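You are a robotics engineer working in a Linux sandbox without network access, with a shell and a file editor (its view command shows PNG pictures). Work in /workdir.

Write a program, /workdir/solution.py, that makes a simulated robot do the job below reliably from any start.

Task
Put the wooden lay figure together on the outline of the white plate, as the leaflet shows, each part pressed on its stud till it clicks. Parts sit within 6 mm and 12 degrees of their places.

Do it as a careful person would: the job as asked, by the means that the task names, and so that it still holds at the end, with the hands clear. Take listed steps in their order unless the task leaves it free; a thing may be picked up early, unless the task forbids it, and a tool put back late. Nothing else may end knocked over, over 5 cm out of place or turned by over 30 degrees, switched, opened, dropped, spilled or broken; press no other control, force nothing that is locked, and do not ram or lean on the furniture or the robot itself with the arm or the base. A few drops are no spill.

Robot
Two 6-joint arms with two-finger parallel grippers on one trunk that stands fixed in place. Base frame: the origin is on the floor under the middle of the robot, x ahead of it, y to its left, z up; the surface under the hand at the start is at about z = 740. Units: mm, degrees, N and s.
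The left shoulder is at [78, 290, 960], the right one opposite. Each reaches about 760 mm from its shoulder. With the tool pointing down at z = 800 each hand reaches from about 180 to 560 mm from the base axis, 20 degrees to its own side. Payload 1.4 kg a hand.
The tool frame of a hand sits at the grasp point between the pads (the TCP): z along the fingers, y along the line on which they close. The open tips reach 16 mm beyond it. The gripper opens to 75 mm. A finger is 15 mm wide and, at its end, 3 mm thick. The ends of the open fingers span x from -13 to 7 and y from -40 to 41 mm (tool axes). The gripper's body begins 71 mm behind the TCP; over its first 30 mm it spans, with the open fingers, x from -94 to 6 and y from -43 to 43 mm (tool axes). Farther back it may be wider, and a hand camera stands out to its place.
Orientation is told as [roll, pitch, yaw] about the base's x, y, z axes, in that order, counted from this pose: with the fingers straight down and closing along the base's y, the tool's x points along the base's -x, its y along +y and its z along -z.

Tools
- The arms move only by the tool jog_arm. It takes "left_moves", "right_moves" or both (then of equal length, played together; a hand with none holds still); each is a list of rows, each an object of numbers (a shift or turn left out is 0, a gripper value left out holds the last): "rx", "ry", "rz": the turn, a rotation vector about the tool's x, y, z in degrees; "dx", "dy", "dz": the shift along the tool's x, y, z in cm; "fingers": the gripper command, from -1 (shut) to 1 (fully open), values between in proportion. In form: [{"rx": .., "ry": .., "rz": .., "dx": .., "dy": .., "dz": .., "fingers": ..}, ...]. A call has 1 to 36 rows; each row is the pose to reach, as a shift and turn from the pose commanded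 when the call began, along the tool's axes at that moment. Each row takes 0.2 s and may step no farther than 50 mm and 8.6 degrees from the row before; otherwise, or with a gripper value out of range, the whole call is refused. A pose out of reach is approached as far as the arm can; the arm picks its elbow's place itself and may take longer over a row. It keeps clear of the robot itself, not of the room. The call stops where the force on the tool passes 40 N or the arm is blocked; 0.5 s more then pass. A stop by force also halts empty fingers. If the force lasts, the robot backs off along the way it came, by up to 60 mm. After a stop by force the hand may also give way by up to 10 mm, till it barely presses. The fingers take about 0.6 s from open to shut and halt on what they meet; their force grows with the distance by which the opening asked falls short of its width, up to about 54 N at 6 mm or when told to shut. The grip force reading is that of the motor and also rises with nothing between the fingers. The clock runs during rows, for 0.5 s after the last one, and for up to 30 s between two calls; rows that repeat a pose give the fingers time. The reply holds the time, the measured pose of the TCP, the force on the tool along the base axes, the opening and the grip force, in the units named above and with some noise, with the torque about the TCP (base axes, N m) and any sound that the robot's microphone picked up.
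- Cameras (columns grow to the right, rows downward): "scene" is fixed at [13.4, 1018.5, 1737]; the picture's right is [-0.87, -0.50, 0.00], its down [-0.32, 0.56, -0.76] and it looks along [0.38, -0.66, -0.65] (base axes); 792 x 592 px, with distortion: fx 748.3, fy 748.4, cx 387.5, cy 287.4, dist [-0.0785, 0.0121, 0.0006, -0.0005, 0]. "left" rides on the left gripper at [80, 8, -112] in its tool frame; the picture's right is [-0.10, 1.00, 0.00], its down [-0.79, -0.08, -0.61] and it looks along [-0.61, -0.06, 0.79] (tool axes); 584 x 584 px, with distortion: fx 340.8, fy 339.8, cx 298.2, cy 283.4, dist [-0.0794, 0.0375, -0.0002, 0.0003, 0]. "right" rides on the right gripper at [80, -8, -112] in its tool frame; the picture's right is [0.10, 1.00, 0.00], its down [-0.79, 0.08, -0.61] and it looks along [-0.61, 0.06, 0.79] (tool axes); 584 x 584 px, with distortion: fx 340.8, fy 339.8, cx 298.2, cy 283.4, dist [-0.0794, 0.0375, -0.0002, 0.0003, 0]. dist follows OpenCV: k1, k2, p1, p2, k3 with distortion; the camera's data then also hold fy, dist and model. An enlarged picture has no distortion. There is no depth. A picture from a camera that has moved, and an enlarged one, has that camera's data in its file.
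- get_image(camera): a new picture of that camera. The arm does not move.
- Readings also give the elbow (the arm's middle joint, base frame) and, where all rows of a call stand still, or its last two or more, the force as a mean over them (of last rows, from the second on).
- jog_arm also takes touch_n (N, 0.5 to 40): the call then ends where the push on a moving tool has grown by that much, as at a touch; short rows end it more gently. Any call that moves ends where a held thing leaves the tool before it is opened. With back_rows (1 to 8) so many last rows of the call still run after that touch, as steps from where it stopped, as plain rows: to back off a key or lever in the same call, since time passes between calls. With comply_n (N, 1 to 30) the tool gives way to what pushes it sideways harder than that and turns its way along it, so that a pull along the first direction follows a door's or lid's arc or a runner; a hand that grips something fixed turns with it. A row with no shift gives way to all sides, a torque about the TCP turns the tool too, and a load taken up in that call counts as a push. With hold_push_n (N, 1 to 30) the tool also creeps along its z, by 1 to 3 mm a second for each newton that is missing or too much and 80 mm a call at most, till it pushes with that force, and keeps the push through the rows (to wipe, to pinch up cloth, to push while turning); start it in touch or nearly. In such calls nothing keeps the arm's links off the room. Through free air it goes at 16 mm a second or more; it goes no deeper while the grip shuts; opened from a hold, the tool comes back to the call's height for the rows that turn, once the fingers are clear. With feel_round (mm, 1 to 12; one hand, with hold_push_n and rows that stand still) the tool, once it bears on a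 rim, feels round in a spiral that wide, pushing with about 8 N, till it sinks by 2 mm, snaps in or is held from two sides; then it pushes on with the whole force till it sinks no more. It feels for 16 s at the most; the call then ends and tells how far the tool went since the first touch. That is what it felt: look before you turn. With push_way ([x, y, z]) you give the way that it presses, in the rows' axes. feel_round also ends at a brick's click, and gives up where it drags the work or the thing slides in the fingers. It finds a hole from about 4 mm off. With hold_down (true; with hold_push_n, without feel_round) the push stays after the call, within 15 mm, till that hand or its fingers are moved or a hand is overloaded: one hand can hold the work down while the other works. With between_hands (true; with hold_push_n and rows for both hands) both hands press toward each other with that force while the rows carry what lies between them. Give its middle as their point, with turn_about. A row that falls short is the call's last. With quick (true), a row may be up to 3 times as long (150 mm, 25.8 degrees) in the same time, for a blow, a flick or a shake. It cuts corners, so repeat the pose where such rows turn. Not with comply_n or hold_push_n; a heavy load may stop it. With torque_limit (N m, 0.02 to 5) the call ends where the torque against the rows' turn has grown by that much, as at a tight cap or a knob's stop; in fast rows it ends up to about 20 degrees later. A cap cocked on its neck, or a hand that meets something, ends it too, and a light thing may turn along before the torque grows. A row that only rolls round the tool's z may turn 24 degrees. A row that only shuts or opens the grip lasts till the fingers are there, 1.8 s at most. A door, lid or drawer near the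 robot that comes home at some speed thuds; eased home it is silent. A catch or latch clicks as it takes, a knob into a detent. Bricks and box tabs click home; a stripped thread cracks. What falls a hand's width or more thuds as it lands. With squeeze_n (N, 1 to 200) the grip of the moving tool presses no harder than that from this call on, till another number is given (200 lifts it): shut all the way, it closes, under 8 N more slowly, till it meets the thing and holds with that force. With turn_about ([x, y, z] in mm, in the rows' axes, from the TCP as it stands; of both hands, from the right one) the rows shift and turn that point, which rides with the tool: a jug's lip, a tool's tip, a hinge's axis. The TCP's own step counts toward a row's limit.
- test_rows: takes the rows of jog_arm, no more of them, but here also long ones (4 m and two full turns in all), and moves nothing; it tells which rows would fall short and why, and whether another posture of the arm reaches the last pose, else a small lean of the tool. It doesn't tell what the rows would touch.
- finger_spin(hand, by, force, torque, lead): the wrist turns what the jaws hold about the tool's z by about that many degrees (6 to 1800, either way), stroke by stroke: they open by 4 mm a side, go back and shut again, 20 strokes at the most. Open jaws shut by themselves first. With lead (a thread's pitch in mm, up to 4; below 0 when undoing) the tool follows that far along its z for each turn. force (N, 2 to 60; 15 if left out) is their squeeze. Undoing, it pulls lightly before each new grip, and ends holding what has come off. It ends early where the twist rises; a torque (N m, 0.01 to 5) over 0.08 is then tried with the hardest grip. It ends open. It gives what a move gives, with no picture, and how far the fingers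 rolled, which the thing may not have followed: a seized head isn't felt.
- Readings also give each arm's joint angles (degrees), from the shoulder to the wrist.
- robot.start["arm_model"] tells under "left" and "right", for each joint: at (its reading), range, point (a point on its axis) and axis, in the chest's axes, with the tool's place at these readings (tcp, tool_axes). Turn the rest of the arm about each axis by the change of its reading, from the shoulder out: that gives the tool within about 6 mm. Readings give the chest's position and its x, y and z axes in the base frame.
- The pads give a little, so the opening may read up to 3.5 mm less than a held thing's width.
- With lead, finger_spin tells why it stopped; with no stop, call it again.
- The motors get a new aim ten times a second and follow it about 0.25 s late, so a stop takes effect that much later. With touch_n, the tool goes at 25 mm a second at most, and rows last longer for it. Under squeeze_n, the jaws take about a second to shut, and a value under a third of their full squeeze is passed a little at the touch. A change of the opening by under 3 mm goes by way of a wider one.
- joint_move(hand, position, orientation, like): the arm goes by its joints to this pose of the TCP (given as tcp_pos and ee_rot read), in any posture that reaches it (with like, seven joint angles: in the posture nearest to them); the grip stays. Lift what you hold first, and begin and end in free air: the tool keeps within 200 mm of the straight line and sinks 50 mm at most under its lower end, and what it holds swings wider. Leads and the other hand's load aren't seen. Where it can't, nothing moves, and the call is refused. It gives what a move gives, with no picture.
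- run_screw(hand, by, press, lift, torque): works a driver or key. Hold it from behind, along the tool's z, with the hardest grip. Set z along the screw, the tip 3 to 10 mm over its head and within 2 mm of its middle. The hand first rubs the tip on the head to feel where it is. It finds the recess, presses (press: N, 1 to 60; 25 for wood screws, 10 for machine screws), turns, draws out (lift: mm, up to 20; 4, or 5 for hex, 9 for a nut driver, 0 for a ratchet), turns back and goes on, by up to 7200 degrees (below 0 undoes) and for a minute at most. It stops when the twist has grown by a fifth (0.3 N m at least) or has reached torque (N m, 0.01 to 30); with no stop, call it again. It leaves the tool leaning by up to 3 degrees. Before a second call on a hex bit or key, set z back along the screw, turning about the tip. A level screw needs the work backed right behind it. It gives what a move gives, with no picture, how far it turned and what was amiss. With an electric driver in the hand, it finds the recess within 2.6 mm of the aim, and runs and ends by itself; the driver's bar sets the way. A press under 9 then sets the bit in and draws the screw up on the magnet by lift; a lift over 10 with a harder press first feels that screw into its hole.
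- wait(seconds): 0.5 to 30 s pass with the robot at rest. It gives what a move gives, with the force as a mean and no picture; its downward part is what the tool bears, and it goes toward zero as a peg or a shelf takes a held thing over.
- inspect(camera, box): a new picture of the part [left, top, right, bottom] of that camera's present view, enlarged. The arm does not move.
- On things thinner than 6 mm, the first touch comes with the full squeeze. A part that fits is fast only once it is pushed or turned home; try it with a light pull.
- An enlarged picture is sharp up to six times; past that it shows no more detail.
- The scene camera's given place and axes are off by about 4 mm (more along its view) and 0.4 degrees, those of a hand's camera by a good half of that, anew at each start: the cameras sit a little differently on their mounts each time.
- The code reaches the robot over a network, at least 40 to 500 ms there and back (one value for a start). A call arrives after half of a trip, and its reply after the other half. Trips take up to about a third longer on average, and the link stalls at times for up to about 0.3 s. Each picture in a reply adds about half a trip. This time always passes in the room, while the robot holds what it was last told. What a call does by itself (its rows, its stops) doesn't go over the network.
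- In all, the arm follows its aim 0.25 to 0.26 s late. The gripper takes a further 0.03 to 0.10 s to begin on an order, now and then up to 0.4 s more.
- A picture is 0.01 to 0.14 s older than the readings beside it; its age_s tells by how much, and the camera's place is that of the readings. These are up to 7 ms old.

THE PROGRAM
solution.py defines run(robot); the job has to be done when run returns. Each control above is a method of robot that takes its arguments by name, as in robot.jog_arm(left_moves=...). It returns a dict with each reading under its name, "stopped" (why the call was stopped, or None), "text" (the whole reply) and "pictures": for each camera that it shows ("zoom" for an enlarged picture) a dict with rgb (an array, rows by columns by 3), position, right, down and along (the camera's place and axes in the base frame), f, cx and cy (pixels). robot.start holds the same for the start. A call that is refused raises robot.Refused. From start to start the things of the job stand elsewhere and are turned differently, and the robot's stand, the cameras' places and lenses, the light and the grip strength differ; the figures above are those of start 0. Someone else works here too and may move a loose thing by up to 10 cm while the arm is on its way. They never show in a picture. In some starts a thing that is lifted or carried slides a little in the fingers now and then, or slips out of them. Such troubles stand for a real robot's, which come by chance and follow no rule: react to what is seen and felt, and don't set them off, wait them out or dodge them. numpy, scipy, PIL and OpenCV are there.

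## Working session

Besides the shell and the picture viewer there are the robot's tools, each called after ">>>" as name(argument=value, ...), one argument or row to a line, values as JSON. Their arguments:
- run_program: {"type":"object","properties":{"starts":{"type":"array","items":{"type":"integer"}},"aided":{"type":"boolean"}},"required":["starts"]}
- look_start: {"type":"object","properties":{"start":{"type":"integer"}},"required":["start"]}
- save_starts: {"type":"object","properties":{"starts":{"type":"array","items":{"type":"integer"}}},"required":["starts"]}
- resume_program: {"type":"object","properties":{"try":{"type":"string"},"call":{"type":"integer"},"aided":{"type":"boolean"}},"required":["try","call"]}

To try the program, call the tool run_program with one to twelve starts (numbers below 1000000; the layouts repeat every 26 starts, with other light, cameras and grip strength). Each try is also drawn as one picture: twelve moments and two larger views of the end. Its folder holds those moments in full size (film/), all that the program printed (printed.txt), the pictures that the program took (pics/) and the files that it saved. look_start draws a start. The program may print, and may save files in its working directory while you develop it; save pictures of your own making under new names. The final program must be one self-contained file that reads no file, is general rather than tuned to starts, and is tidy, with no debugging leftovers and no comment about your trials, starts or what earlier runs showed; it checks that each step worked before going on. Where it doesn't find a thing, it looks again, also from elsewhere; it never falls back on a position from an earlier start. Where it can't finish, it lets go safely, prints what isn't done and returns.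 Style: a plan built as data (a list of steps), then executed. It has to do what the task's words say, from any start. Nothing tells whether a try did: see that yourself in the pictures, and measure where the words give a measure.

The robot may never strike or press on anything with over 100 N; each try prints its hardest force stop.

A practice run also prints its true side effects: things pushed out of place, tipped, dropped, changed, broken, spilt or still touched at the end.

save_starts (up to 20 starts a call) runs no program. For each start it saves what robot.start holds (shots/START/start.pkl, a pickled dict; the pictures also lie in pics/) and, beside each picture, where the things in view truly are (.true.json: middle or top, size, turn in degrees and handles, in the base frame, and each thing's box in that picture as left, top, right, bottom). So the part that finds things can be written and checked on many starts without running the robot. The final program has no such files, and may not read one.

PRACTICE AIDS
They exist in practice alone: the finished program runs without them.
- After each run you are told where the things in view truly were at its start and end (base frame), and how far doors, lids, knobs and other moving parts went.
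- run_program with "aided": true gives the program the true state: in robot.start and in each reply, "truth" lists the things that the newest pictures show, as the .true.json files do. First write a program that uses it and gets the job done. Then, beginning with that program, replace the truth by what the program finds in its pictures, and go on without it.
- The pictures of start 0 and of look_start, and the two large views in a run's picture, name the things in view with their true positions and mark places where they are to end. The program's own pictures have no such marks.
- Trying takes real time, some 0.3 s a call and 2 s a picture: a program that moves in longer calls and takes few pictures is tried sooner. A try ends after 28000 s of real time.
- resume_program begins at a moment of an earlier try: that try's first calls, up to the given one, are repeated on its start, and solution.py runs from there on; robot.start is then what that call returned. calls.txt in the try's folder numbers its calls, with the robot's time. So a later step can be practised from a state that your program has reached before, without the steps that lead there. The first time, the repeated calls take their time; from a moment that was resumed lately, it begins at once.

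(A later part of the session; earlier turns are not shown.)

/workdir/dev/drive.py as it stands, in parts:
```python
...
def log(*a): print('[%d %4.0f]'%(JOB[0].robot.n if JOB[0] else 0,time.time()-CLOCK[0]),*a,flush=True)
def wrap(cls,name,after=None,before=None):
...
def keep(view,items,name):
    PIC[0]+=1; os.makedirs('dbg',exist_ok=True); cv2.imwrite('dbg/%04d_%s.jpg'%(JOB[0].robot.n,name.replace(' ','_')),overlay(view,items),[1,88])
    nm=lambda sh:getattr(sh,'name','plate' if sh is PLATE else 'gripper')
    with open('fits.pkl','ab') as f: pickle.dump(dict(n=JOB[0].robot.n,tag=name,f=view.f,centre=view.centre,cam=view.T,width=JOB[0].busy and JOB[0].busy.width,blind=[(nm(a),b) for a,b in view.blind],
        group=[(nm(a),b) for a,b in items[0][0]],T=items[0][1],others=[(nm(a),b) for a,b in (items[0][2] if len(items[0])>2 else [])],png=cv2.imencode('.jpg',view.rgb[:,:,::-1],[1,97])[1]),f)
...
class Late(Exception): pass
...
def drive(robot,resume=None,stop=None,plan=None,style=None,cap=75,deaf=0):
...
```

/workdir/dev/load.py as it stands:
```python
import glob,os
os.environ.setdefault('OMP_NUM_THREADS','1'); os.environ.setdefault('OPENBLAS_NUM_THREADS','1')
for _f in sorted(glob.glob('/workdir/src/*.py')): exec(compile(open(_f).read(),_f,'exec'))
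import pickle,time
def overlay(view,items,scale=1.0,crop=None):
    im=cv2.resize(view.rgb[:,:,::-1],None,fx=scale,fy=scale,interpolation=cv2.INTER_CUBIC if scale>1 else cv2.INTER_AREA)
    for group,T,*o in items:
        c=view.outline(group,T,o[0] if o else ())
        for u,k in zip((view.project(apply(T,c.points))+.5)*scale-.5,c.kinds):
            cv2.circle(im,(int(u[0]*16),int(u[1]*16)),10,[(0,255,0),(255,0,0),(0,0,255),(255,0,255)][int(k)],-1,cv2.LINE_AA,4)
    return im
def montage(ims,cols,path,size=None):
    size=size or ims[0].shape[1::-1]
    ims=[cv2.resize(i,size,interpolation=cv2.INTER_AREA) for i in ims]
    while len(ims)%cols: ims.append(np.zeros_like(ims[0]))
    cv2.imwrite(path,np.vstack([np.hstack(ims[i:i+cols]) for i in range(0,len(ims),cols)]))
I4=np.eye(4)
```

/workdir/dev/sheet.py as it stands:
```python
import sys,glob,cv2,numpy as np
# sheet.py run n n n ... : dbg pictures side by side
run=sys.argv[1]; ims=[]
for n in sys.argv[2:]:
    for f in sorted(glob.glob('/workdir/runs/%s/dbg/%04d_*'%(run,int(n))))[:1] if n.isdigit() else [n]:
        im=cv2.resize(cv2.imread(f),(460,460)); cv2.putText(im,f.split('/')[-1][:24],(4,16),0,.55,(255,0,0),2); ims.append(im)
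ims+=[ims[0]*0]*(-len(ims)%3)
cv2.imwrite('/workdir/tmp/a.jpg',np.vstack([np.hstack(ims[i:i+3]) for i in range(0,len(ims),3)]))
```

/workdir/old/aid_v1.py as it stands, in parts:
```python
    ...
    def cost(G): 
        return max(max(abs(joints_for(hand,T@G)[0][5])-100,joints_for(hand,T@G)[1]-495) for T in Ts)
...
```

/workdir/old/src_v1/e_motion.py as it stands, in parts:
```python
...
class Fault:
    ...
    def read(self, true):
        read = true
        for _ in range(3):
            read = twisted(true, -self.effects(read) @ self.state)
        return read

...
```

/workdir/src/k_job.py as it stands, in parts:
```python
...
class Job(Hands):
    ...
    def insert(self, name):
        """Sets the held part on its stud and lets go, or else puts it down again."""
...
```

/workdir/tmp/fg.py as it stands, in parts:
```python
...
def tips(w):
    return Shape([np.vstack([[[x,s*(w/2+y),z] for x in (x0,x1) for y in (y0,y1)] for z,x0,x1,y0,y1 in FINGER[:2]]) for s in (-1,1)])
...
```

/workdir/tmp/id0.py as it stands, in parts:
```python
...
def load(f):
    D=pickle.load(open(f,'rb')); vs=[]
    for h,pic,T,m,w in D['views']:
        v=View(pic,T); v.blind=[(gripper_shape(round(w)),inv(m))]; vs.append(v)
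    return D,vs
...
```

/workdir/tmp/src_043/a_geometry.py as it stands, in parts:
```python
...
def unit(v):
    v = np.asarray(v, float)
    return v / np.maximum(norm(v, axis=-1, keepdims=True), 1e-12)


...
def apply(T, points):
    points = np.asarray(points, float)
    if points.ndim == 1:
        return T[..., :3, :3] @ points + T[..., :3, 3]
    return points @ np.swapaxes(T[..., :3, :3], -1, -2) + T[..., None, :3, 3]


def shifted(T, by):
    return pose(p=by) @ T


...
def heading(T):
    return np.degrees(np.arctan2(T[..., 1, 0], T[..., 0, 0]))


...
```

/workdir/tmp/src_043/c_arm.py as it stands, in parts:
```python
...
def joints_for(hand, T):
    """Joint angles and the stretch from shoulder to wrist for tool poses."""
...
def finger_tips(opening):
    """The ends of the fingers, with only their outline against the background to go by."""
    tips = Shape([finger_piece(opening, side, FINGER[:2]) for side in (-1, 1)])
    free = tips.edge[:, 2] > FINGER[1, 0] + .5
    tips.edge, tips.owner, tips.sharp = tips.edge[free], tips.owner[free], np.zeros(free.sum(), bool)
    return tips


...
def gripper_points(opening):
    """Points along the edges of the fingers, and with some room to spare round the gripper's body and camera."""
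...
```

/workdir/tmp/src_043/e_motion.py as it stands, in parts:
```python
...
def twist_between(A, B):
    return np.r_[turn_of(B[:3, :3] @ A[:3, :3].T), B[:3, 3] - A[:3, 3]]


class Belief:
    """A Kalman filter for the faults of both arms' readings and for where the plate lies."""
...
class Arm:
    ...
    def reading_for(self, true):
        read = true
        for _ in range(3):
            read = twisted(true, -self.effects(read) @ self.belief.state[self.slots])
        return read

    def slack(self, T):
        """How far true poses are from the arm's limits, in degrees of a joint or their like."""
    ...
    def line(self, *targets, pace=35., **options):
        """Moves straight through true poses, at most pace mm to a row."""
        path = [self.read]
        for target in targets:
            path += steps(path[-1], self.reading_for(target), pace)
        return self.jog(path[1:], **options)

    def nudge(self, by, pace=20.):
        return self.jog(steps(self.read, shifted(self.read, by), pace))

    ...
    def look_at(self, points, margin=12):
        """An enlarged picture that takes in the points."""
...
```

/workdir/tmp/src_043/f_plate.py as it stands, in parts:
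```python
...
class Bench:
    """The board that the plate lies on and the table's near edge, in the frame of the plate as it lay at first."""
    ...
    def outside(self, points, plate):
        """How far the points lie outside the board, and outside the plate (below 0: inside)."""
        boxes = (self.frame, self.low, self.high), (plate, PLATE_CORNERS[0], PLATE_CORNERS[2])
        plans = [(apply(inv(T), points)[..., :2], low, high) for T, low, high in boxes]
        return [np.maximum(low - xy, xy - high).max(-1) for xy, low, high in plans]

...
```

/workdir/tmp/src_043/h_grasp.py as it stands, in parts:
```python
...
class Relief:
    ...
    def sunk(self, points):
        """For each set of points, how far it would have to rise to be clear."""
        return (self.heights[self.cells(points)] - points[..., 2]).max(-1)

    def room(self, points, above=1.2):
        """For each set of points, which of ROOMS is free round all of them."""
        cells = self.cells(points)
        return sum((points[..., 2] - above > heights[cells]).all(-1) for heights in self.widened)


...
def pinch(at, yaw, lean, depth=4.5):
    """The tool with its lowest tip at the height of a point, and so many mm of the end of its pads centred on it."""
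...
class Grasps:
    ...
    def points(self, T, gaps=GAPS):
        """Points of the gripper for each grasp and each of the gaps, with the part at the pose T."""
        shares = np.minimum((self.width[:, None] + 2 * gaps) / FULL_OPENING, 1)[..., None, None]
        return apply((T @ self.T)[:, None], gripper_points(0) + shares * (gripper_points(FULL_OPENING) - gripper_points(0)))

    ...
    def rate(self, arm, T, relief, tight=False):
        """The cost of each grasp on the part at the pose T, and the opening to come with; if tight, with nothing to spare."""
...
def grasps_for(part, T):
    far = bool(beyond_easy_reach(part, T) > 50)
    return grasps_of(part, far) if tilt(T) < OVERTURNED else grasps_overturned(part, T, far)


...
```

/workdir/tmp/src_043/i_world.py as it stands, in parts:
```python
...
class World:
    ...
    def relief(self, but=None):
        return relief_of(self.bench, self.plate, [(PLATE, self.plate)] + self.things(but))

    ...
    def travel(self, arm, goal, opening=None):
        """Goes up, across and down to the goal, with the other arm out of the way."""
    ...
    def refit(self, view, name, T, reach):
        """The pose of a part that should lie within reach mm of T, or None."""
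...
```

View /workdir/tmp/a.jpg

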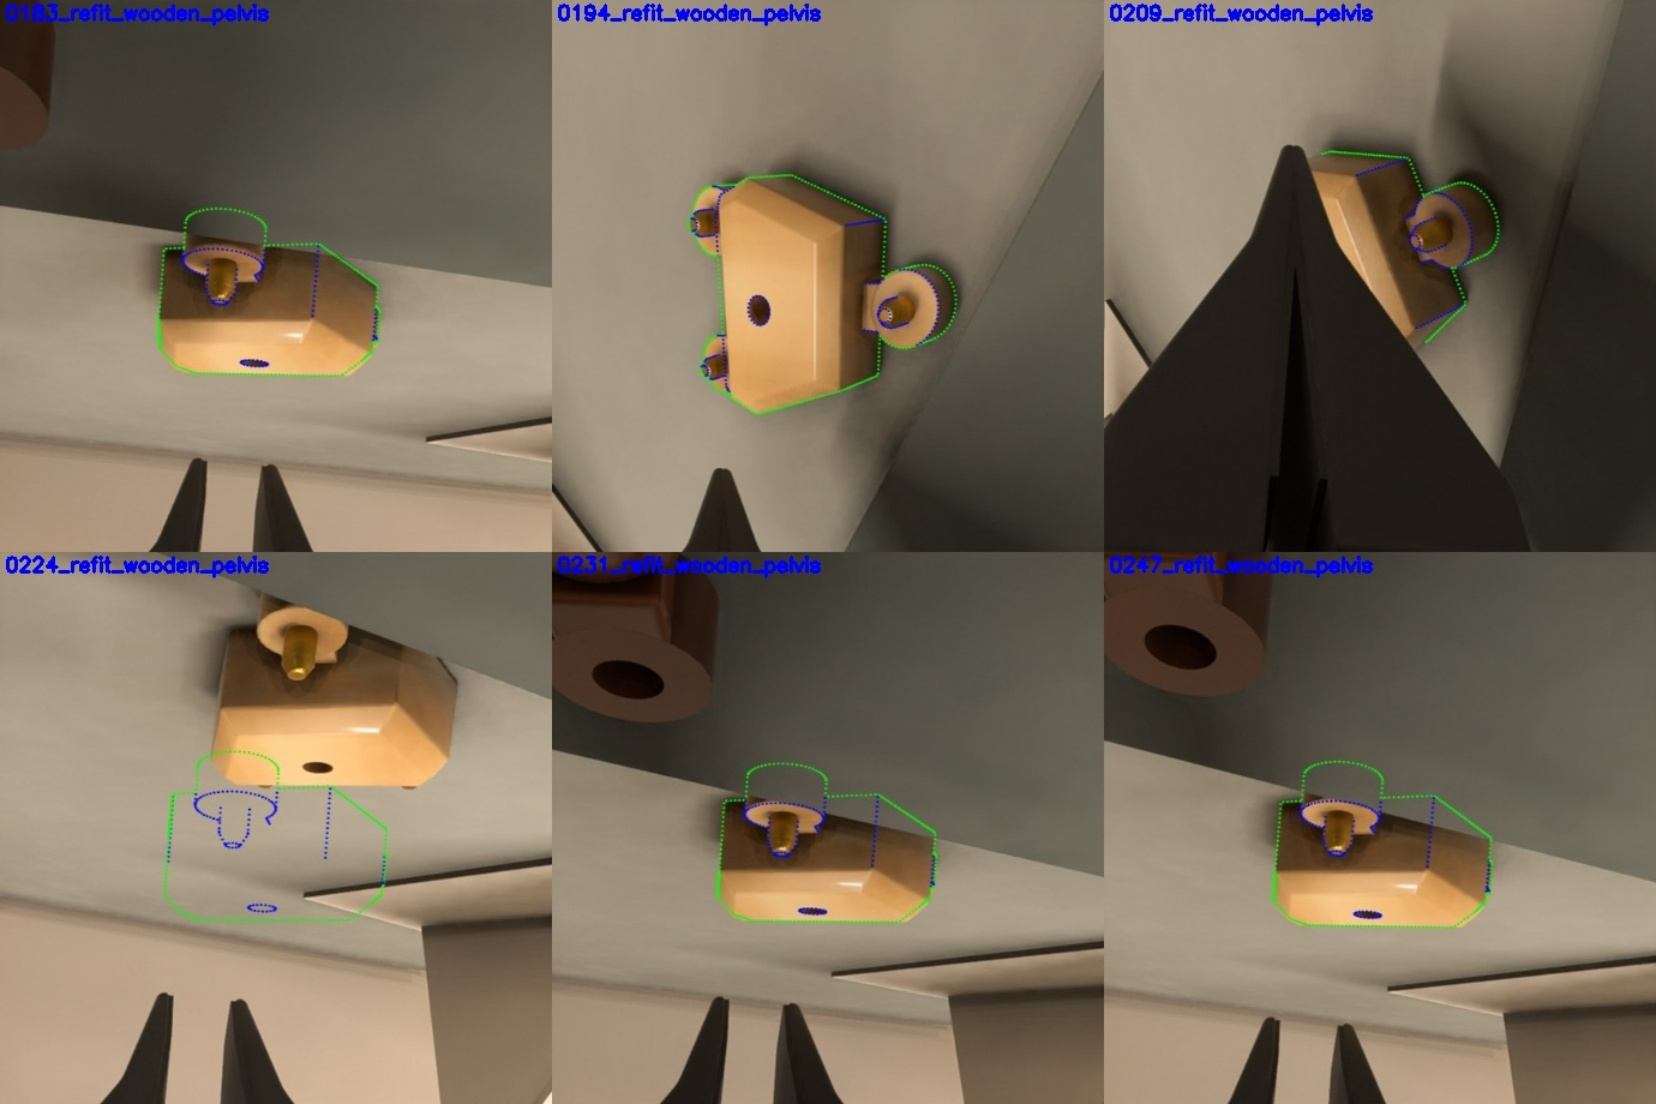

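View /workdir/runs/044_start153/film.png

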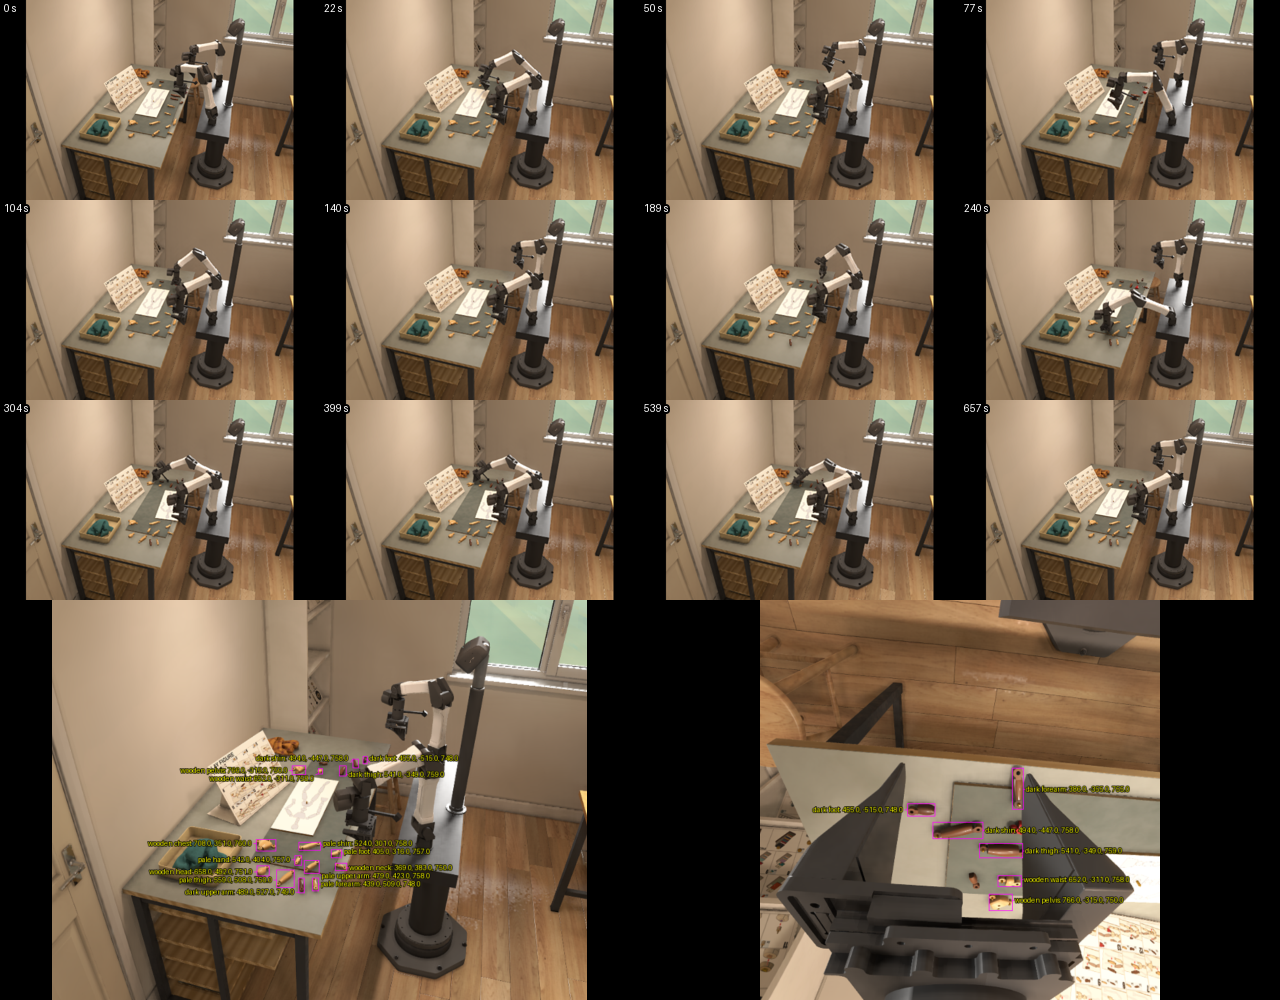

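```bash
cd /workdir && ls runs/044_start153/ck; sed -n 178,193p runs/044_start153/calls.txt; grep -n "fingers" runs/044_start153/log.txt runs/044_start127/log.txt | head -6; cat dev/aid.py | head -60; cat > solution.py <<'E'
import sys,os; sys.path.insert(0,'/workdir/dev')
from drive import *
def run(robot):
    class Stop(Exception): pass
    def peek(arm,opening):
        job=JOB[0]; name='wooden pelvis'; T=job.loose[name]; part=PARTS[name]
        view=arm.look_at(np.vstack([apply(T,part.corners),apply(arm.tool,[0,0,16])]),30)
        keep(view,[([(part,I4)],T),([(finger_tips(arm.width),I4)],arm.tool)],'peek%d'%opening)
        seen=job.refit(view,name,T,8)
        log('PEEK tip in part (believed)',apply(inv(T)@arm.tool,[1.2,0,16]),'seen',None if seen is None else apply(inv(seen)@arm.tool,[1.2,0,16]),'slack',arm.slack(arm.tool),'stretch',joints_for(arm.hand,arm.read)[1])
        if opening>0: raise Late()
    wrap(Arm,'grip',None,peek)
    drive(robot,resume='/workdir/runs/044_start153/ck/03_0180.pkl',cap=50)
E
```

```text
01_0067.pkl
02_0166.pkl
03_0180.pkl
178 285.0 s jog_arm
179 287.5 s jog_arm
180 287.6 s inspect
181 293.7 s jog_arm
182 297.6 s jog_arm
183 297.7 s inspect
184 299.2 s jog_arm
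185 301.8 s jog_arm
186 304.5 s jog_arm
187 307.1 s jog_arm
188 308.7 s jog_arm
189 309.6 s jog_arm
190 311.1 s jog_arm
191 312.3 s jog_arm
192 313.4 s jog_arm
193 318.1 s jog_arm
runs/044_start153/log.txt:2:[6   14]    fingers True 0.86/157 [-5.8  1.   2.1]
runs/044_start153/log.txt:5:[12   23]    fingers True 0.81/157 [-0.5  0.  -6.3]
runs/044_start127/log.txt:2:[6   11]    fingers True 0.85/157 [-1.2 -1.1  1.5]
runs/044_start127/log.txt:5:[12   22]    fingers True 0.84/157 [-1.6 -0.2 -0.6]
runs/044_start127/log.txt:337:[417  703] SETBACK the dark thigh slipped out of the fingers
runs/044_start127/log.txt:338:Setback: the dark thigh slipped out of the fingers.
from load import *
np.set_printoptions(linewidth=200,suppress=True,precision=1)
def truth_pose(t):
    name={'red handbag':'red bag'}.get(t['name'],t['name']); p=PARTS[name]
    c=p.corners@p.seat[:3,:3].T; mid=(c.min(0)+c.max(0))/2
    R=turn(Z*t['yaw']); return name,pose(R@p.seat[:3,:3],np.array(t['centre'])-R@mid)
def truths(r): return {{'red handbag':'red bag'}.get(t['name'],t['name']):t for t in r.get('truth',[])}
class Spy:
    "wraps the robot: logs stops and sounds, keeps the truth and the last picture"
    def __init__(s,robot): s.r=robot; s.start=robot.start; s.Refused=robot.Refused; s.truth=truths(robot.start); s.n=0; s.t=robot.start.get('t',0)
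    def __getattr__(s,k):
        f=getattr(s.r,k)
        def call(**a):
            try: r=f(**a)
            except s.Refused as e: print('   !! call',s.n,'REFUSED',e); raise
            s.n+=1; s.last=r; s.t=r.get('t',s.t)
            s.fresh=truths(r); s.truth.update(s.fresh)
            odd=[l for l in r['text'].split('\n') if l.startswith(('heard','stopped')) or 'reach' in l]
            if odd: print('   !! call',s.n,'t',s.t,[o[:400] for o in odd])
            return r
        return call
```

>>> resume_program(
  try="044_start153",
  call=180,
)

```text
start 153: the program ran to its end; ended at 322 s after 18 calls; force stops 0; side effects: figure hips is still touched; picture: runs/045_start153/film.png
truly, at the start (base frame, mm): wooden pelvis middle [770.0, -342.0, 750.0], turned 25.0 degrees; wooden waist middle [652.0, -311.0, 758.0], turned 92.0 degrees; wooden chest middle [708.0, 351.0, 760.0], turned 80.0 degrees; wooden neck middle [369.0, 383.0, 750.0], turned 170.0 degrees; wooden head middle [658.0, 492.0, 751.0], turned -123.0 degrees; pale thigh middle [369.0, 226.0, 750.0], turned -80.0 degrees; pale shin middle [524.0, 301.0, 758.0], turned -135.0 degrees; pale foot middle [405.0, 316.0, 757.0], turned 68.0 degrees; pale upper arm middle [479.0, 423.0, 758.0], turned 96.0 degrees; pale forearm middle [452.0, 25.0, 757.0], turned 176.0 degrees; pale hand middle [452.0, 145.0, 757.0], turned -180.0 degrees; dark thigh middle [452.0, -166.0, 759.0], turned 162.0 degrees; dark shin middle [494.0, -447.0, 758.0], turned -60.0 degrees; dark foot middle [373.0, -73.0, 748.0], turned -126.0 degrees; dark upper arm middle [452.0, -105.0, 758.0], turned 141.0 degrees; dark forearm middle [386.0, -355.0, 756.0], turned 33.0 degrees
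truly, at the end (base frame, mm): wooden pelvis middle [474.0, 110.0, 768.0], turned 45.0 degrees; wooden waist middle [652.0, -311.0, 758.0], turned 92.0 degrees; wooden chest middle [708.0, 351.0, 760.0], turned 80.0 degrees; wooden neck middle [369.0, 383.0, 750.0], turned 170.0 degrees; wooden head middle [658.0, 492.0, 751.0], turned -123.0 degrees; pale thigh middle [559.0, 508.0, 750.0], turned 77.0 degrees; pale shin middle [524.0, 301.0, 758.0], turned -135.0 degrees; pale foot middle [405.0, 316.0, 757.0], turned 68.0 degrees; pale upper arm middle [478.0, 423.0, 758.0], turned 96.0 degrees; pale forearm middle [439.0, 509.0, 748.0], turned -72.0 degrees; pale hand middle [541.0, 404.0, 757.0], turned -90.0 degrees; dark thigh middle [541.0, -349.0, 759.0], turned -108.0 degrees; dark shin middle [494.0, -447.0, 758.0], turned -60.0 degrees; dark foot middle [455.0, -515.0, 748.0], turned 74.0 degrees; dark upper arm middle [489.0, 527.0, 749.0], turned -107.0 degrees; dark hand middle [658.0, -393.0, 757.0], turned -171.0 degrees
step 3 placed 0 open 0 snaps 0 pops 0 off 0.0 mm 0.0 deg calls 198 real 38 cpu 5 mem 227 | LATE
```

```bash
cd /workdir && cut -c1-250 runs/045_start153/log.txt; ls runs/045_start153/dbg runs/045_start153/pics; python dev/sheet.py 045_start153 $(ls runs/045_start153/dbg/* | head -6);  python - <<'E'
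import cv2
a=cv2.imread('/workdir/tmp/a.jpg'); cv2.imwrite('/workdir/tmp/a.jpg',cv2.resize(a,None,fx=1.3,fy=1.3))
E
```

```text
[181    1] STEP 3 assemble ['wooden pelvis']
[181    3]    spot cost 39.8 [478.  93. 758.]
[181    3]  plan wooden pelvis right at [ 778. -338.  741.] tilt 1 tip [-25.9  -1.5  14.7] lean 53 w 5.9 open 10.9 cost 12.1 slack 3 staged
[184   12]    refit wooden pelvis 0.58/345 [-0.   1.4 -0.2  2.3 -0.4  0.8]
[191   22]    refit wooden pelvis 0.55/284 [ 0.2 -0.6 -0.2  1.6 -1.6 -0.8]
[191   22] PEEK tip in part (believed) [-27.9   0.2  14.7] seen [-28.5   2.2  15.8] slack 0.5011854599492267 stretch 512.2059816207701
[192   23]    grip 0.0 -> 4.2 [-0.3  0.1  0.7] aim [ 0.1  0.1  0.2  0.5  0.2 -1.8]
[194   26]    load True 0.63/259 [-0.3 -2.6 -3.1  2.2 -2.2 -0.3]
[194   26]    seating [ inf  0.   2.  10.7]
[194   26]    spot cost 1.4 [478. 114. 758.]
[196   34]    load True 0.68/259 [-0.5  0.6 -0.4 -1.  -0.1 -0.2]
[198   38]    refit wooden pelvis 0.66/248 [ 1.5 -0.7 -0.   0.7  1.  -0.1]
[198   38] PEEK tip in part (believed) [-29.2   0.1  14.2] seen [-30.   -0.   15.1] slack 20.557451930762415 stretch 378.4281104226378
runs/045_start153/dbg:
0184_refit_wooden_pelvis.jpg
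0191_peek0.jpg
0191_refit_wooden_pelvis.jpg
0194_load_wooden_pelvis.jpg
0196_load_wooden_pelvis.jpg
0198_peek14.jpg
0198_refit_wooden_pelvis.jpg

runs/045_start153/pics:
214_zoom.json
214_zoom.png
218_zoom.json
218_zoom.png
226_zoom.json
226_zoom.png
229_zoom.json
229_zoom.png
232_zoom.json
232_zoom.png
234_zoom.json
234_zoom.png
```

View /workdir/tmp/a.jpg

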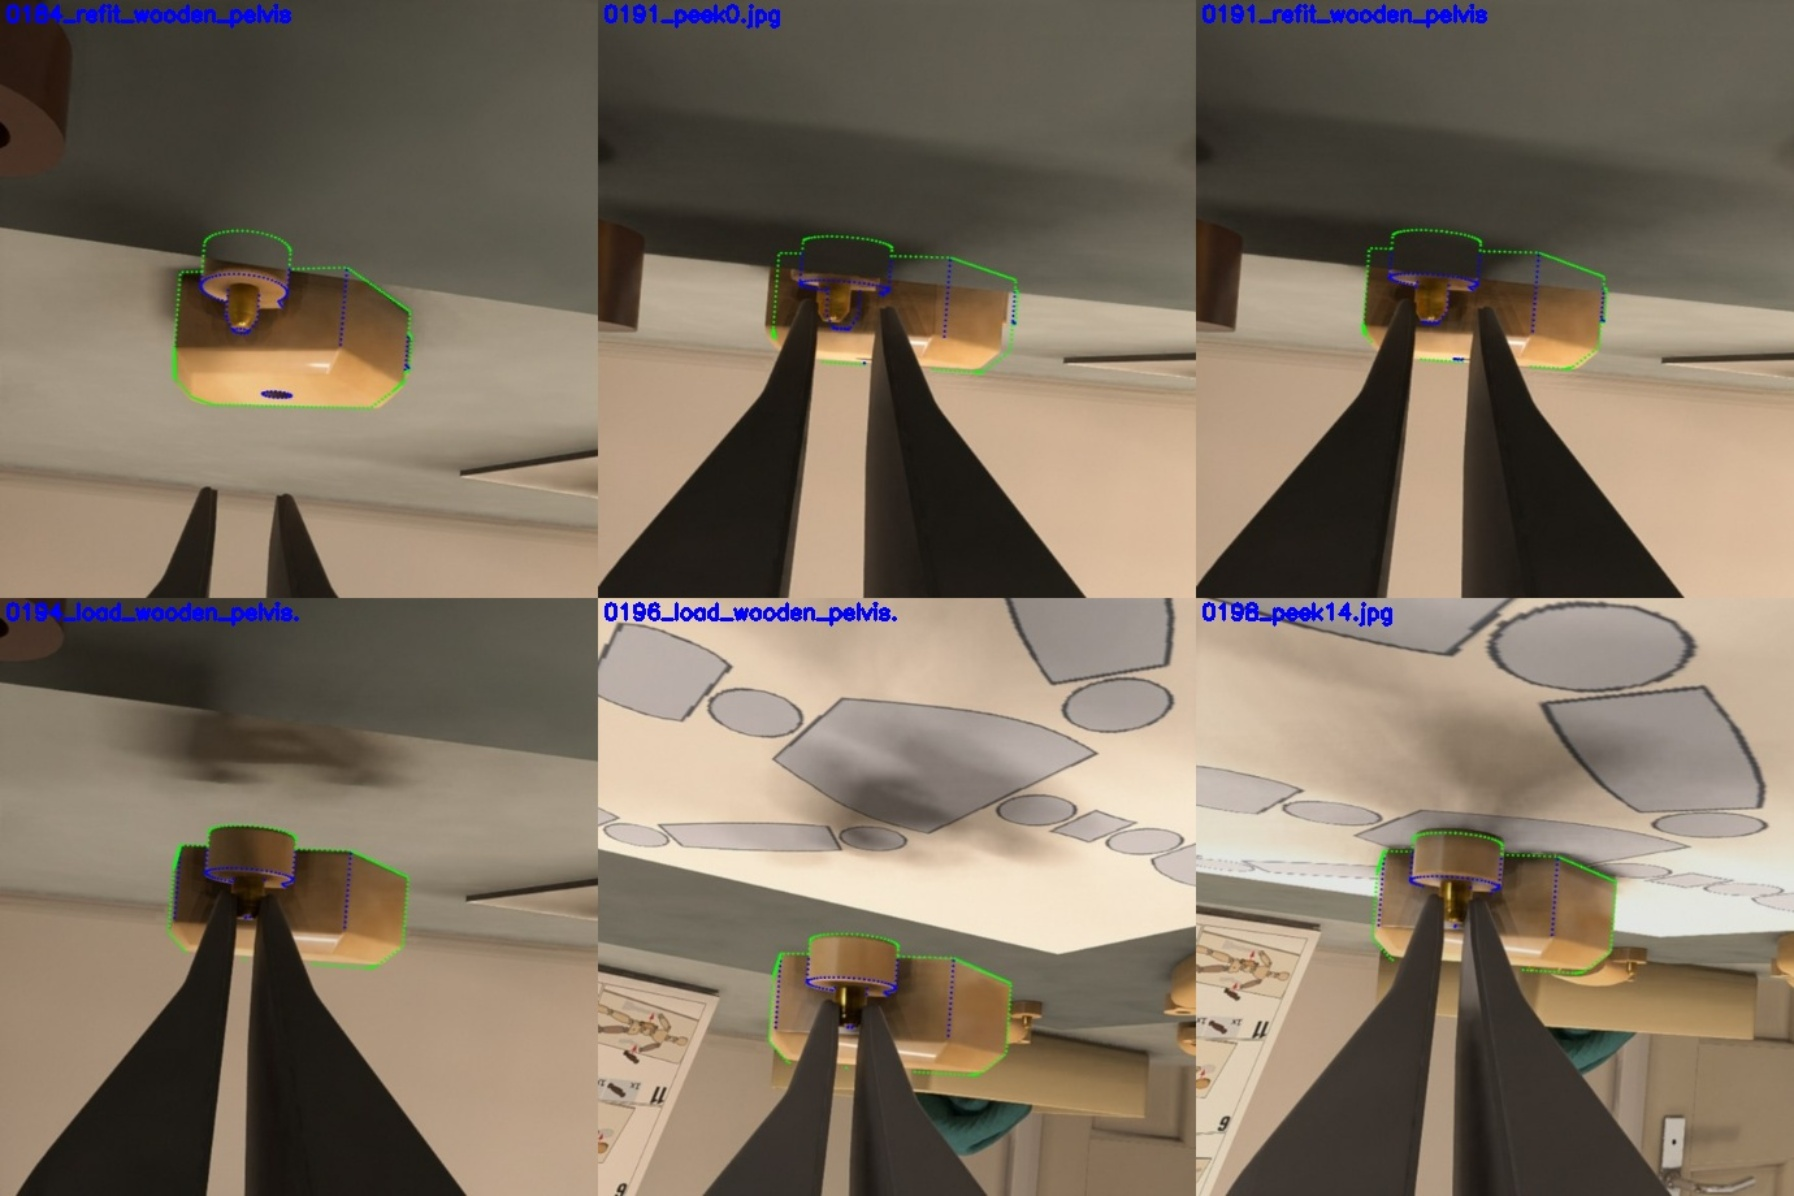

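```bash
cd /workdir && cat > tmp/far.py <<'E'
import sys; sys.path.insert(0,'/workdir/dev')
from aid import *
import pickle,glob
def job_of(path):
    st,i,n=pickle.load(open(path,'rb')); job=Job.__new__(Job); vars(job).update(st)
    job.belief=Belief(); vars(job.belief).update(st['belief'])
    job.bench=Bench.__new__(Bench); vars(job.bench).update(st['bench']); job.arms=[]
    for d in st['arms']:
        a=Arm.__new__(Arm); vars(a).update(d); a.belief,a.sounds=job.belief,job.sounds; job.arms.append(a)
    job.busy=None
    return job
if __name__=='__main__':
  for path in ['runs/044_start153/ck/03_0180.pkl','runs/044_start127/ck/03_0180.pkl']+glob.glob('runs/041_start49/ck/03*')+glob.glob('runs/040_start75/ck/03*'):
    job=job_of(path); name='wooden pelvis'; T=job.loose[name]; part=PARTS[name]; arm=job.arms[1]
    print(path,T[:3,3],heading(T),'stud',apply(T,part.studs[0]),'board edge off',job.bench.outside(apply(T,part.studs[0]),job.plate)[0],'fault',job.belief.state[30:54])
    g=grasps_for(part,T); rel=job.relief(name); c,o=g.rate(arm,T,rel); ct,_=g.rate(arm,T,rel,True)
    sl=arm.slack(T@g.T); tips=apply(g.T,[1.2,0,16]); lean=np.degrees(np.arcsin(-g.T[:,2,0])); yaw=np.degrees(np.arctan2(g.T[:,1,2],g.T[:,0,2]))
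    rooms=rel.room(g.points(T))
    for k in np.argsort(-sl)[:10]:
        rd=arm.reading_for(T@g.T[k])
        print('  tip',tips[k],'lean %.0f yaw %.0f w %.1f slack %.1f stretch %.1f own'%(lean[k],yaw[k],g.width[k],sl[k],joints_for('right',rd)[1]),g.room[k],'rel',rooms[k],'sunk %.1f'%rel.sunk(g[k:k+1].points(T)[0,0]),'cost %.1f %.1f'%(c[k]+g.cost[k],ct[k]+g.cost[k]))
E
python tmp/far.py; grep -A6 "STEP 2" runs/044_start1{27,53,15,16}/log.txt | grep "grip 0"
```

```text
runs/044_start153/ck/03_0180.pkl [ 777.8 -338.2  740.6] 24.945118148692643 stud [ 750.6 -350.8  740.7] board edge off 15.016901738616525 fault [ 0.2  0.4  0.  -2.6  1.4 -1.6  0.   0.  -0.   0.6  0.5 -0.   0.  -0.8  0.3  3.6  4.1  0.6  0.1  0.  -0.1  0.4  0.4 -0.4]
  tip [-25.9  -1.5  14.7] lean 53 yaw -20 w 5.9 slack 3.1 stretch 508.5 own [1 0 0] rel [0 0 0] sunk -1.2 cost inf 33.4
  tip [-25.7  -0.8  14.7] lean 53 yaw -10 w 5.9 slack -2.0 stretch 515.9 own [1 2 1] rel [5 5 5] sunk -1.5 cost inf inf
  tip [-25.7  -0.8  13.3] lean 53 yaw -10 w 5.9 slack -2.0 stretch 515.9 own [1 1 0] rel [0 0 0] sunk -0.1 cost inf inf
  tip [-25.9  -1.5  14.5] lean 50 yaw -20 w 5.9 slack -3.9 stretch 518.5 own [1 0 0] rel [5 5 5] sunk -9.2 cost inf inf
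  tip [-25.7  -0.8  14.5] lean 50 yaw -10 w 5.9 slack -8.6 stretch 525.4 own [1 2 1] rel [5 5 5] sunk -9.4 cost inf inf
  tip [-25.7  -0.8  13.1] lean 50 yaw -10 w 5.9 slack -8.7 stretch 525.5 own [1 1 0] rel [5 5 5] sunk -8.0 cost inf inf
  tip [-25.6  -0.   14.7] lean 53 yaw -0 w 5.9 slack -10.5 stretch 528.2 own [1 3 3] rel [5 5 5] sunk -1.8 cost inf inf
  tip [-25.6  -0.   13.3] lean 53 yaw -0 w 5.9 slack -10.5 stretch 528.2 own [1 3 3] rel [0 0 0] sunk -0.4 cost inf inf
  tip [-25.6  -0.    6.7] lean 53 yaw -0 w 16.0 slack -10.7 stretch 528.4 own [1 2 2] rel [0 0 0] sunk 6.2 cost inf inf
  tip [-25.7  -0.   14.5] lean 50 yaw -0 w 5.9 slack -16.8 stretch 537.1 own [1 3 3] rel [5 5 5] sunk -9.7 cost inf inf
runs/044_start127/ck/03_0180.pkl [ 771.1 -336.8  741.4] 24.583272954309482 stud [ 743.8 -349.3  741.5] board edge off 14.184353088749276 fault [ 0.1  0.4  0.  -2.7  1.5 -1.5  0.   0.  -0.   0.6  0.5 -0.  -0.  -0.9  0.  -0.3  6.9  1.2  0.1 -0.  -0.1  0.2  0.3 -0.3]
  tip [-25.9  -1.5  14.7] lean 53 yaw -20 w 5.9 slack 3.0 stretch 508.6 own [1 0 0] rel [5 5 5] sunk -2.1 cost 26.0 33.4
  tip [-25.7  -0.8  14.7] lean 53 yaw -10 w 5.9 slack -2.1 stretch 515.9 own [1 2 1] rel [5 5 5] sunk -2.4 cost inf inf
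  tip [-25.7  -0.8  13.3] lean 53 yaw -10 w 5.9 slack -2.1 stretch 516.0 own [1 1 0] rel [0 0 0] sunk -1.0 cost inf inf
  tip [-25.9  -1.5  14.5] lean 50 yaw -20 w 5.9 slack -4.0 stretch 518.5 own [1 0 0] rel [5 5 5] sunk -10.1 cost inf inf
  tip [-25.7  -0.8  14.5] lean 50 yaw -10 w 5.9 slack -8.7 stretch 525.5 own [1 2 1] rel [5 5 5] sunk -10.4 cost inf inf
  tip [-25.7  -0.8  13.1] lean 50 yaw -10 w 5.9 slack -8.7 stretch 525.5 own [1 1 0] rel [5 5 5] sunk -9.0 cost inf inf
  tip [-25.6  -0.   14.7] lean 53 yaw -0 w 5.9 slack -10.6 stretch 528.3 own [1 3 3] rel [5 5 5] sunk -2.8 cost inf inf
  tip [-25.6  -0.   13.3] lean 53 yaw -0 w 5.9 slack -10.6 stretch 528.3 own [1 3 3] rel [5 5 5] sunk -1.4 cost inf inf
  tip [-25.6  -0.    6.7] lean 53 yaw -0 w 16.0 slack -10.7 stretch 528.5 own [1 2 2] rel [0 0 0] sunk 5.2 cost inf inf
  tip [-25.7  -0.   14.5] lean 50 yaw -0 w 5.9 slack -16.9 stretch 537.3 own [1 3 3] rel [5 5 5] sunk -10.6 cost inf inf
runs/041_start49/ck/03_0245.pkl [ 778.8 -345.8  740.8] 24.709773395816754 stud [ 751.5 -358.3  740.9] board edge off 14.324726678606908 fault [ 0.1 -0.   0.8 -3.1  1.4 -1.4  0.   0.  -0.   0.6  0.5 -0.   0.1 -0.6  0.3  5.7 -2.9  1.7  0.1 -0.  -0.1  0.6  0.6 -0.6]
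  tip [-25.9  -1.5  14.7] lean 53 yaw -20 w 5.9 slack 4.5 stretch 507.6 own [1 0 0] rel [5 5 5] sunk -1.4 cost 24.4 32.1
  tip [-25.7  -0.8  14.7] lean 53 yaw -10 w 5.9 slack -0.5 stretch 514.5 own [1 2 1] rel [5 5 5] sunk -1.8 cost inf inf
  tip [-25.7  -0.8  13.3] lean 53 yaw -10 w 5.9 slack -0.5 stretch 514.6 own [1 1 0] rel [0 0 0] sunk -0.4 cost inf inf
  tip [-25.9  -1.5  14.5] lean 50 yaw -20 w 5.9 slack -2.4 stretch 516.8 own [1 0 0] rel [5 5 5] sunk -9.4 cost inf inf
  tip [-25.7  -0.8  14.5] lean 50 yaw -10 w 5.9 slack -7.2 stretch 523.8 own [1 2 1] rel [5 5 5] sunk -9.7 cost inf inf
  tip [-25.7  -0.8  13.1] lean 50 yaw -10 w 5.9 slack -7.2 stretch 523.8 own [1 1 0] rel [5 5 5] sunk -8.3 cost inf inf
  tip [-25.6  -0.   14.7] lean 53 yaw -0 w 5.9 slack -9.0 stretch 526.5 own [1 3 3] rel [5 5 5] sunk -2.2 cost inf inf
  tip [-25.6  -0.   13.3] lean 53 yaw -0 w 5.9 slack -9.0 stretch 526.5 own [1 3 3] rel [0 0 0] sunk -0.8 cost inf inf
  tip [-25.6  -0.    6.7] lean 53 yaw -0 w 16.0 slack -9.2 stretch 526.7 own [1 2 2] rel [0 0 0] sunk 5.8 cost inf inf
  tip [-25.7  -0.   14.5] lean 50 yaw -0 w 5.9 slack -15.3 stretch 535.4 own [1 3 3] rel [5 5 5] sunk -10.0 cost inf inf
runs/040_start75/ck/03_0178.pkl [ 761.1 -343.5  739.5] 24.504946481733484 stud [ 733.8 -356.   739.5] board edge off 17.661699510334188 fault [ 0.3  0.3  0.  -2.8  1.4 -1.7  0.   0.   0.1  0.6  0.5 -0.   0.1 -0.8 -0.2 -9.5  2.9  2.1  0.1 -0.2 -0.1  0.8  0.2 -0.6]
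  tip [-25.9  -1.5  14.7] lean 53 yaw -20 w 5.9 slack 1.9 stretch 511.4 own [1 0 0] rel [0 0 0] sunk -0.7 cost inf 34.4
  tip [-25.7  -0.8  14.7] lean 53 yaw -10 w 5.9 slack -3.2 stretch 518.6 own [1 2 1] rel [0 0 0] sunk -0.7 cost inf inf
  tip [-25.7  -0.8  13.3] lean 53 yaw -10 w 5.9 slack -3.2 stretch 518.6 own [1 1 0] rel [0 0 0] sunk 0.7 cost inf inf
  tip [-25.9  -1.5  14.5] lean 50 yaw -20 w 5.9 slack -5.0 stretch 521.2 own [1 0 0] rel [5 5 5] sunk -8.6 cost inf inf
  tip [-25.7  -0.8  14.5] lean 50 yaw -10 w 5.9 slack -9.8 stretch 528.2 own [1 2 1] rel [5 5 5] sunk -8.6 cost inf inf
  tip [-25.7  -0.8  13.1] lean 50 yaw -10 w 5.9 slack -9.8 stretch 528.2 own [1 1 0] rel [5 5 5] sunk -7.2 cost inf inf
  tip [-25.6  -0.   14.7] lean 53 yaw -0 w 5.9 slack -11.8 stretch 530.9 own [1 3 3] rel [0 0 0] sunk -0.6 cost inf inf
  tip [-25.6  -0.   13.3] lean 53 yaw -0 w 5.9 slack -11.8 stretch 530.9 own [1 3 3] rel [0 0 0] sunk 0.8 cost inf inf
  tip [-25.6  -0.    6.7] lean 53 yaw -0 w 16.0 slack -11.9 stretch 531.1 own [1 2 2] rel [0 0 0] sunk 7.4 cost inf inf
  tip [-25.7  -0.   14.5] lean 50 yaw -0 w 5.9 slack -18.0 stretch 539.9 own [1 3 3] rel [5 5 5] sunk -8.5 cost inf inf
runs/044_start127/log.txt-[172  299]    grip 0.0 -> 5.6 [0.7 0.5 3.5] aim [-0.  -0.1 -0.1  0.6  0.4 -0.5]
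runs/044_start127/log.txt-[945 1583]    grip 0.0 -> 32.9 [ 1.2 -0.7  1.4] aim [ 0.4 -0.   0.  -0.6  2.2  1.5]
runs/044_start153/log.txt-[172  288]    grip 0.0 -> 5.8 [ 2.5 -1.1  1.2] aim [-0.3 -0.3 -0.1  1.4 -0.   0.9]
runs/044_start115/log.txt-[170  272]    grip 0.0 -> 5.3 [ 0.8 -0.8  2.8] aim [-0.1  0.1 -0.2  0.5 -1.9 -2.1]
runs/044_start115/log.txt-[991 1597]    grip 0.0 -> 45.6 [ 1.5  0.5 -1. ] aim [ 0.2  0.2  0.1 -1.5  3.7  0.5]
runs/044_start116/log.txt-[142  255]    grip 0.0 -> 5.3 [-3.8  1.2  1. ] aim [-0.1 -0.3 -0.2 -0.3  0.1 -0.3]
runs/044_start116/log.txt-[783 1261]    grip 0.0 -> 32.1 [-1.2  0.6  0.4] aim [ 0.1  0.1 -0.  -0.   0.2 -3.1]
```

```bash
cd /workdir && cat > solution.py <<'E'
import sys,os; sys.path.insert(0,'/workdir/dev')
from drive import *
import load
def probe(job):
    arm=job.arms[1]
    # 1: camera clearance over the board, tips well above it
    for lean in (58,):
        tool=pinch([690,-470,BOARD_TOP+34],-15,lean)
        job.travel(arm,shifted(tool,25*Z),11)
        arm.line(tool,pace=6)
        for k in range(16):
            cam=apply(arm.tool,gripper_points(11)); low=cam[cam[:,2].argmin()]
            log('DOWN',k,'model lowest',low,'optical centre',(arm.tool@arm.camera)[:3,3],'tip z %.1f'%apply(arm.tool,[0,0,16])[2],'lean %.1f'%np.degrees(np.arcsin(-arm.tool[2,0])),'aim-read',twist_between(arm.read,arm.aim),'F',arm.force)
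            if arm.force[2]>7: break
            arm.nudge(-2*Z,pace=2)
        arm.nudge(50*Z)
    # 2: stretch
    tool=pinch([745,-420,BOARD_TOP+40],-10,50)
    job.travel(arm,shifted(tool,-25*X),11)
    load.FULL_STRETCH=530
    out=unit([*(arm.read[:2,3]-[60,-300]),0])
    arm.nudge(out*(504-joints_for('right',arm.read)[1]),pace=5)
    for k in range(10):
        log('OUT',k,'stretch read %.1f aim %.1f'%(joints_for('right',arm.read)[1],joints_for('right',arm.aim)[1]),arm.read[:3,3],np.array(arm.reply['right_joint angles']),'F',arm.force)
        arm.nudge(1.5*out,pace=2)
    for k in range(4):
        arm.nudge(-6*out,pace=3)
        log('IN',k,'stretch read %.1f aim %.1f'%(joints_for('right',arm.read)[1],joints_for('right',arm.aim)[1]),arm.read[:3,3],np.array(arm.reply['right_joint angles']),'F',arm.force)
Job.probe=probe
def run(robot):
    drive(robot,resume='/workdir/runs/044_start153/ck/03_0180.pkl',cap=50,plan=[('probe',)]*4)
E
```

```text
(no output)
```

>>> resume_program(
  try="044_start153",
  call=180,
)

```text
start 153: the program ran to its end; ended at 331 s after 36 calls; force stops 0; side effects: none; picture: runs/046_start153/film.png
truly, at the start (base frame, mm): wooden pelvis middle [770.0, -342.0, 750.0], turned 25.0 degrees; wooden waist middle [652.0, -311.0, 758.0], turned 92.0 degrees; wooden chest middle [708.0, 351.0, 760.0], turned 80.0 degrees; wooden neck middle [369.0, 383.0, 750.0], turned 170.0 degrees; wooden head middle [658.0, 492.0, 751.0], turned -123.0 degrees; pale thigh middle [369.0, 226.0, 750.0], turned -80.0 degrees; pale shin middle [524.0, 301.0, 758.0], turned -135.0 degrees; pale foot middle [405.0, 316.0, 757.0], turned 68.0 degrees; pale upper arm middle [479.0, 423.0, 758.0], turned 96.0 degrees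; pale forearm middle [452.0, 25.0, 757.0], turned 176.0 degrees; pale hand middle [452.0, 145.0, 757.0], turned -180.0 degrees; dark thigh middle [452.0, -166.0, 759.0], turned 162.0 degrees; dark shin middle [494.0, -447.0, 758.0], turned -60.0 degrees; dark foot middle [373.0, -73.0, 748.0], turned -126.0 degrees; dark upper arm middle [452.0, -105.0, 758.0], turned 141.0 degrees; dark forearm middle [386.0, -355.0, 756.0], turned 33.0 degrees
truly, at the end (base frame, mm): wooden pelvis middle [770.0, -342.0, 750.0], turned 25.0 degrees; wooden waist middle [652.0, -311.0, 758.0], turned 92.0 degrees; wooden chest middle [708.0, 351.0, 760.0], turned 80.0 degrees; wooden neck middle [369.0, 383.0, 750.0], turned 170.0 degrees; wooden head middle [658.0, 492.0, 751.0], turned -123.0 degrees; pale thigh middle [559.0, 508.0, 750.0], turned 77.0 degrees; pale shin middle [524.0, 301.0, 758.0], turned -135.0 degrees; pale foot middle [405.0, 316.0, 757.0], turned 68.0 degrees; pale upper arm middle [479.0, 423.0, 758.0], turned 96.0 degrees; pale forearm middle [439.0, 509.0, 748.0], turned -72.0 degrees; pale hand middle [541.0, 404.0, 757.0], turned -90.0 degrees; dark thigh middle [541.0, -349.0, 759.0], turned -108.0 degrees; dark shin middle [494.0, -447.0, 758.0], turned -60.0 degrees; dark foot middle [455.0, -515.0, 748.0], turned 74.0 degrees; dark upper arm middle [489.0, 527.0, 749.0], turned -107.0 degrees; dark hand middle [658.0, -393.0, 757.0], turned -171.0 degrees
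step 3 placed 0 open 0 snaps 0 pops 0 off 0.0 mm 0.0 deg calls 216 real 36 cpu 1 mem 142
```

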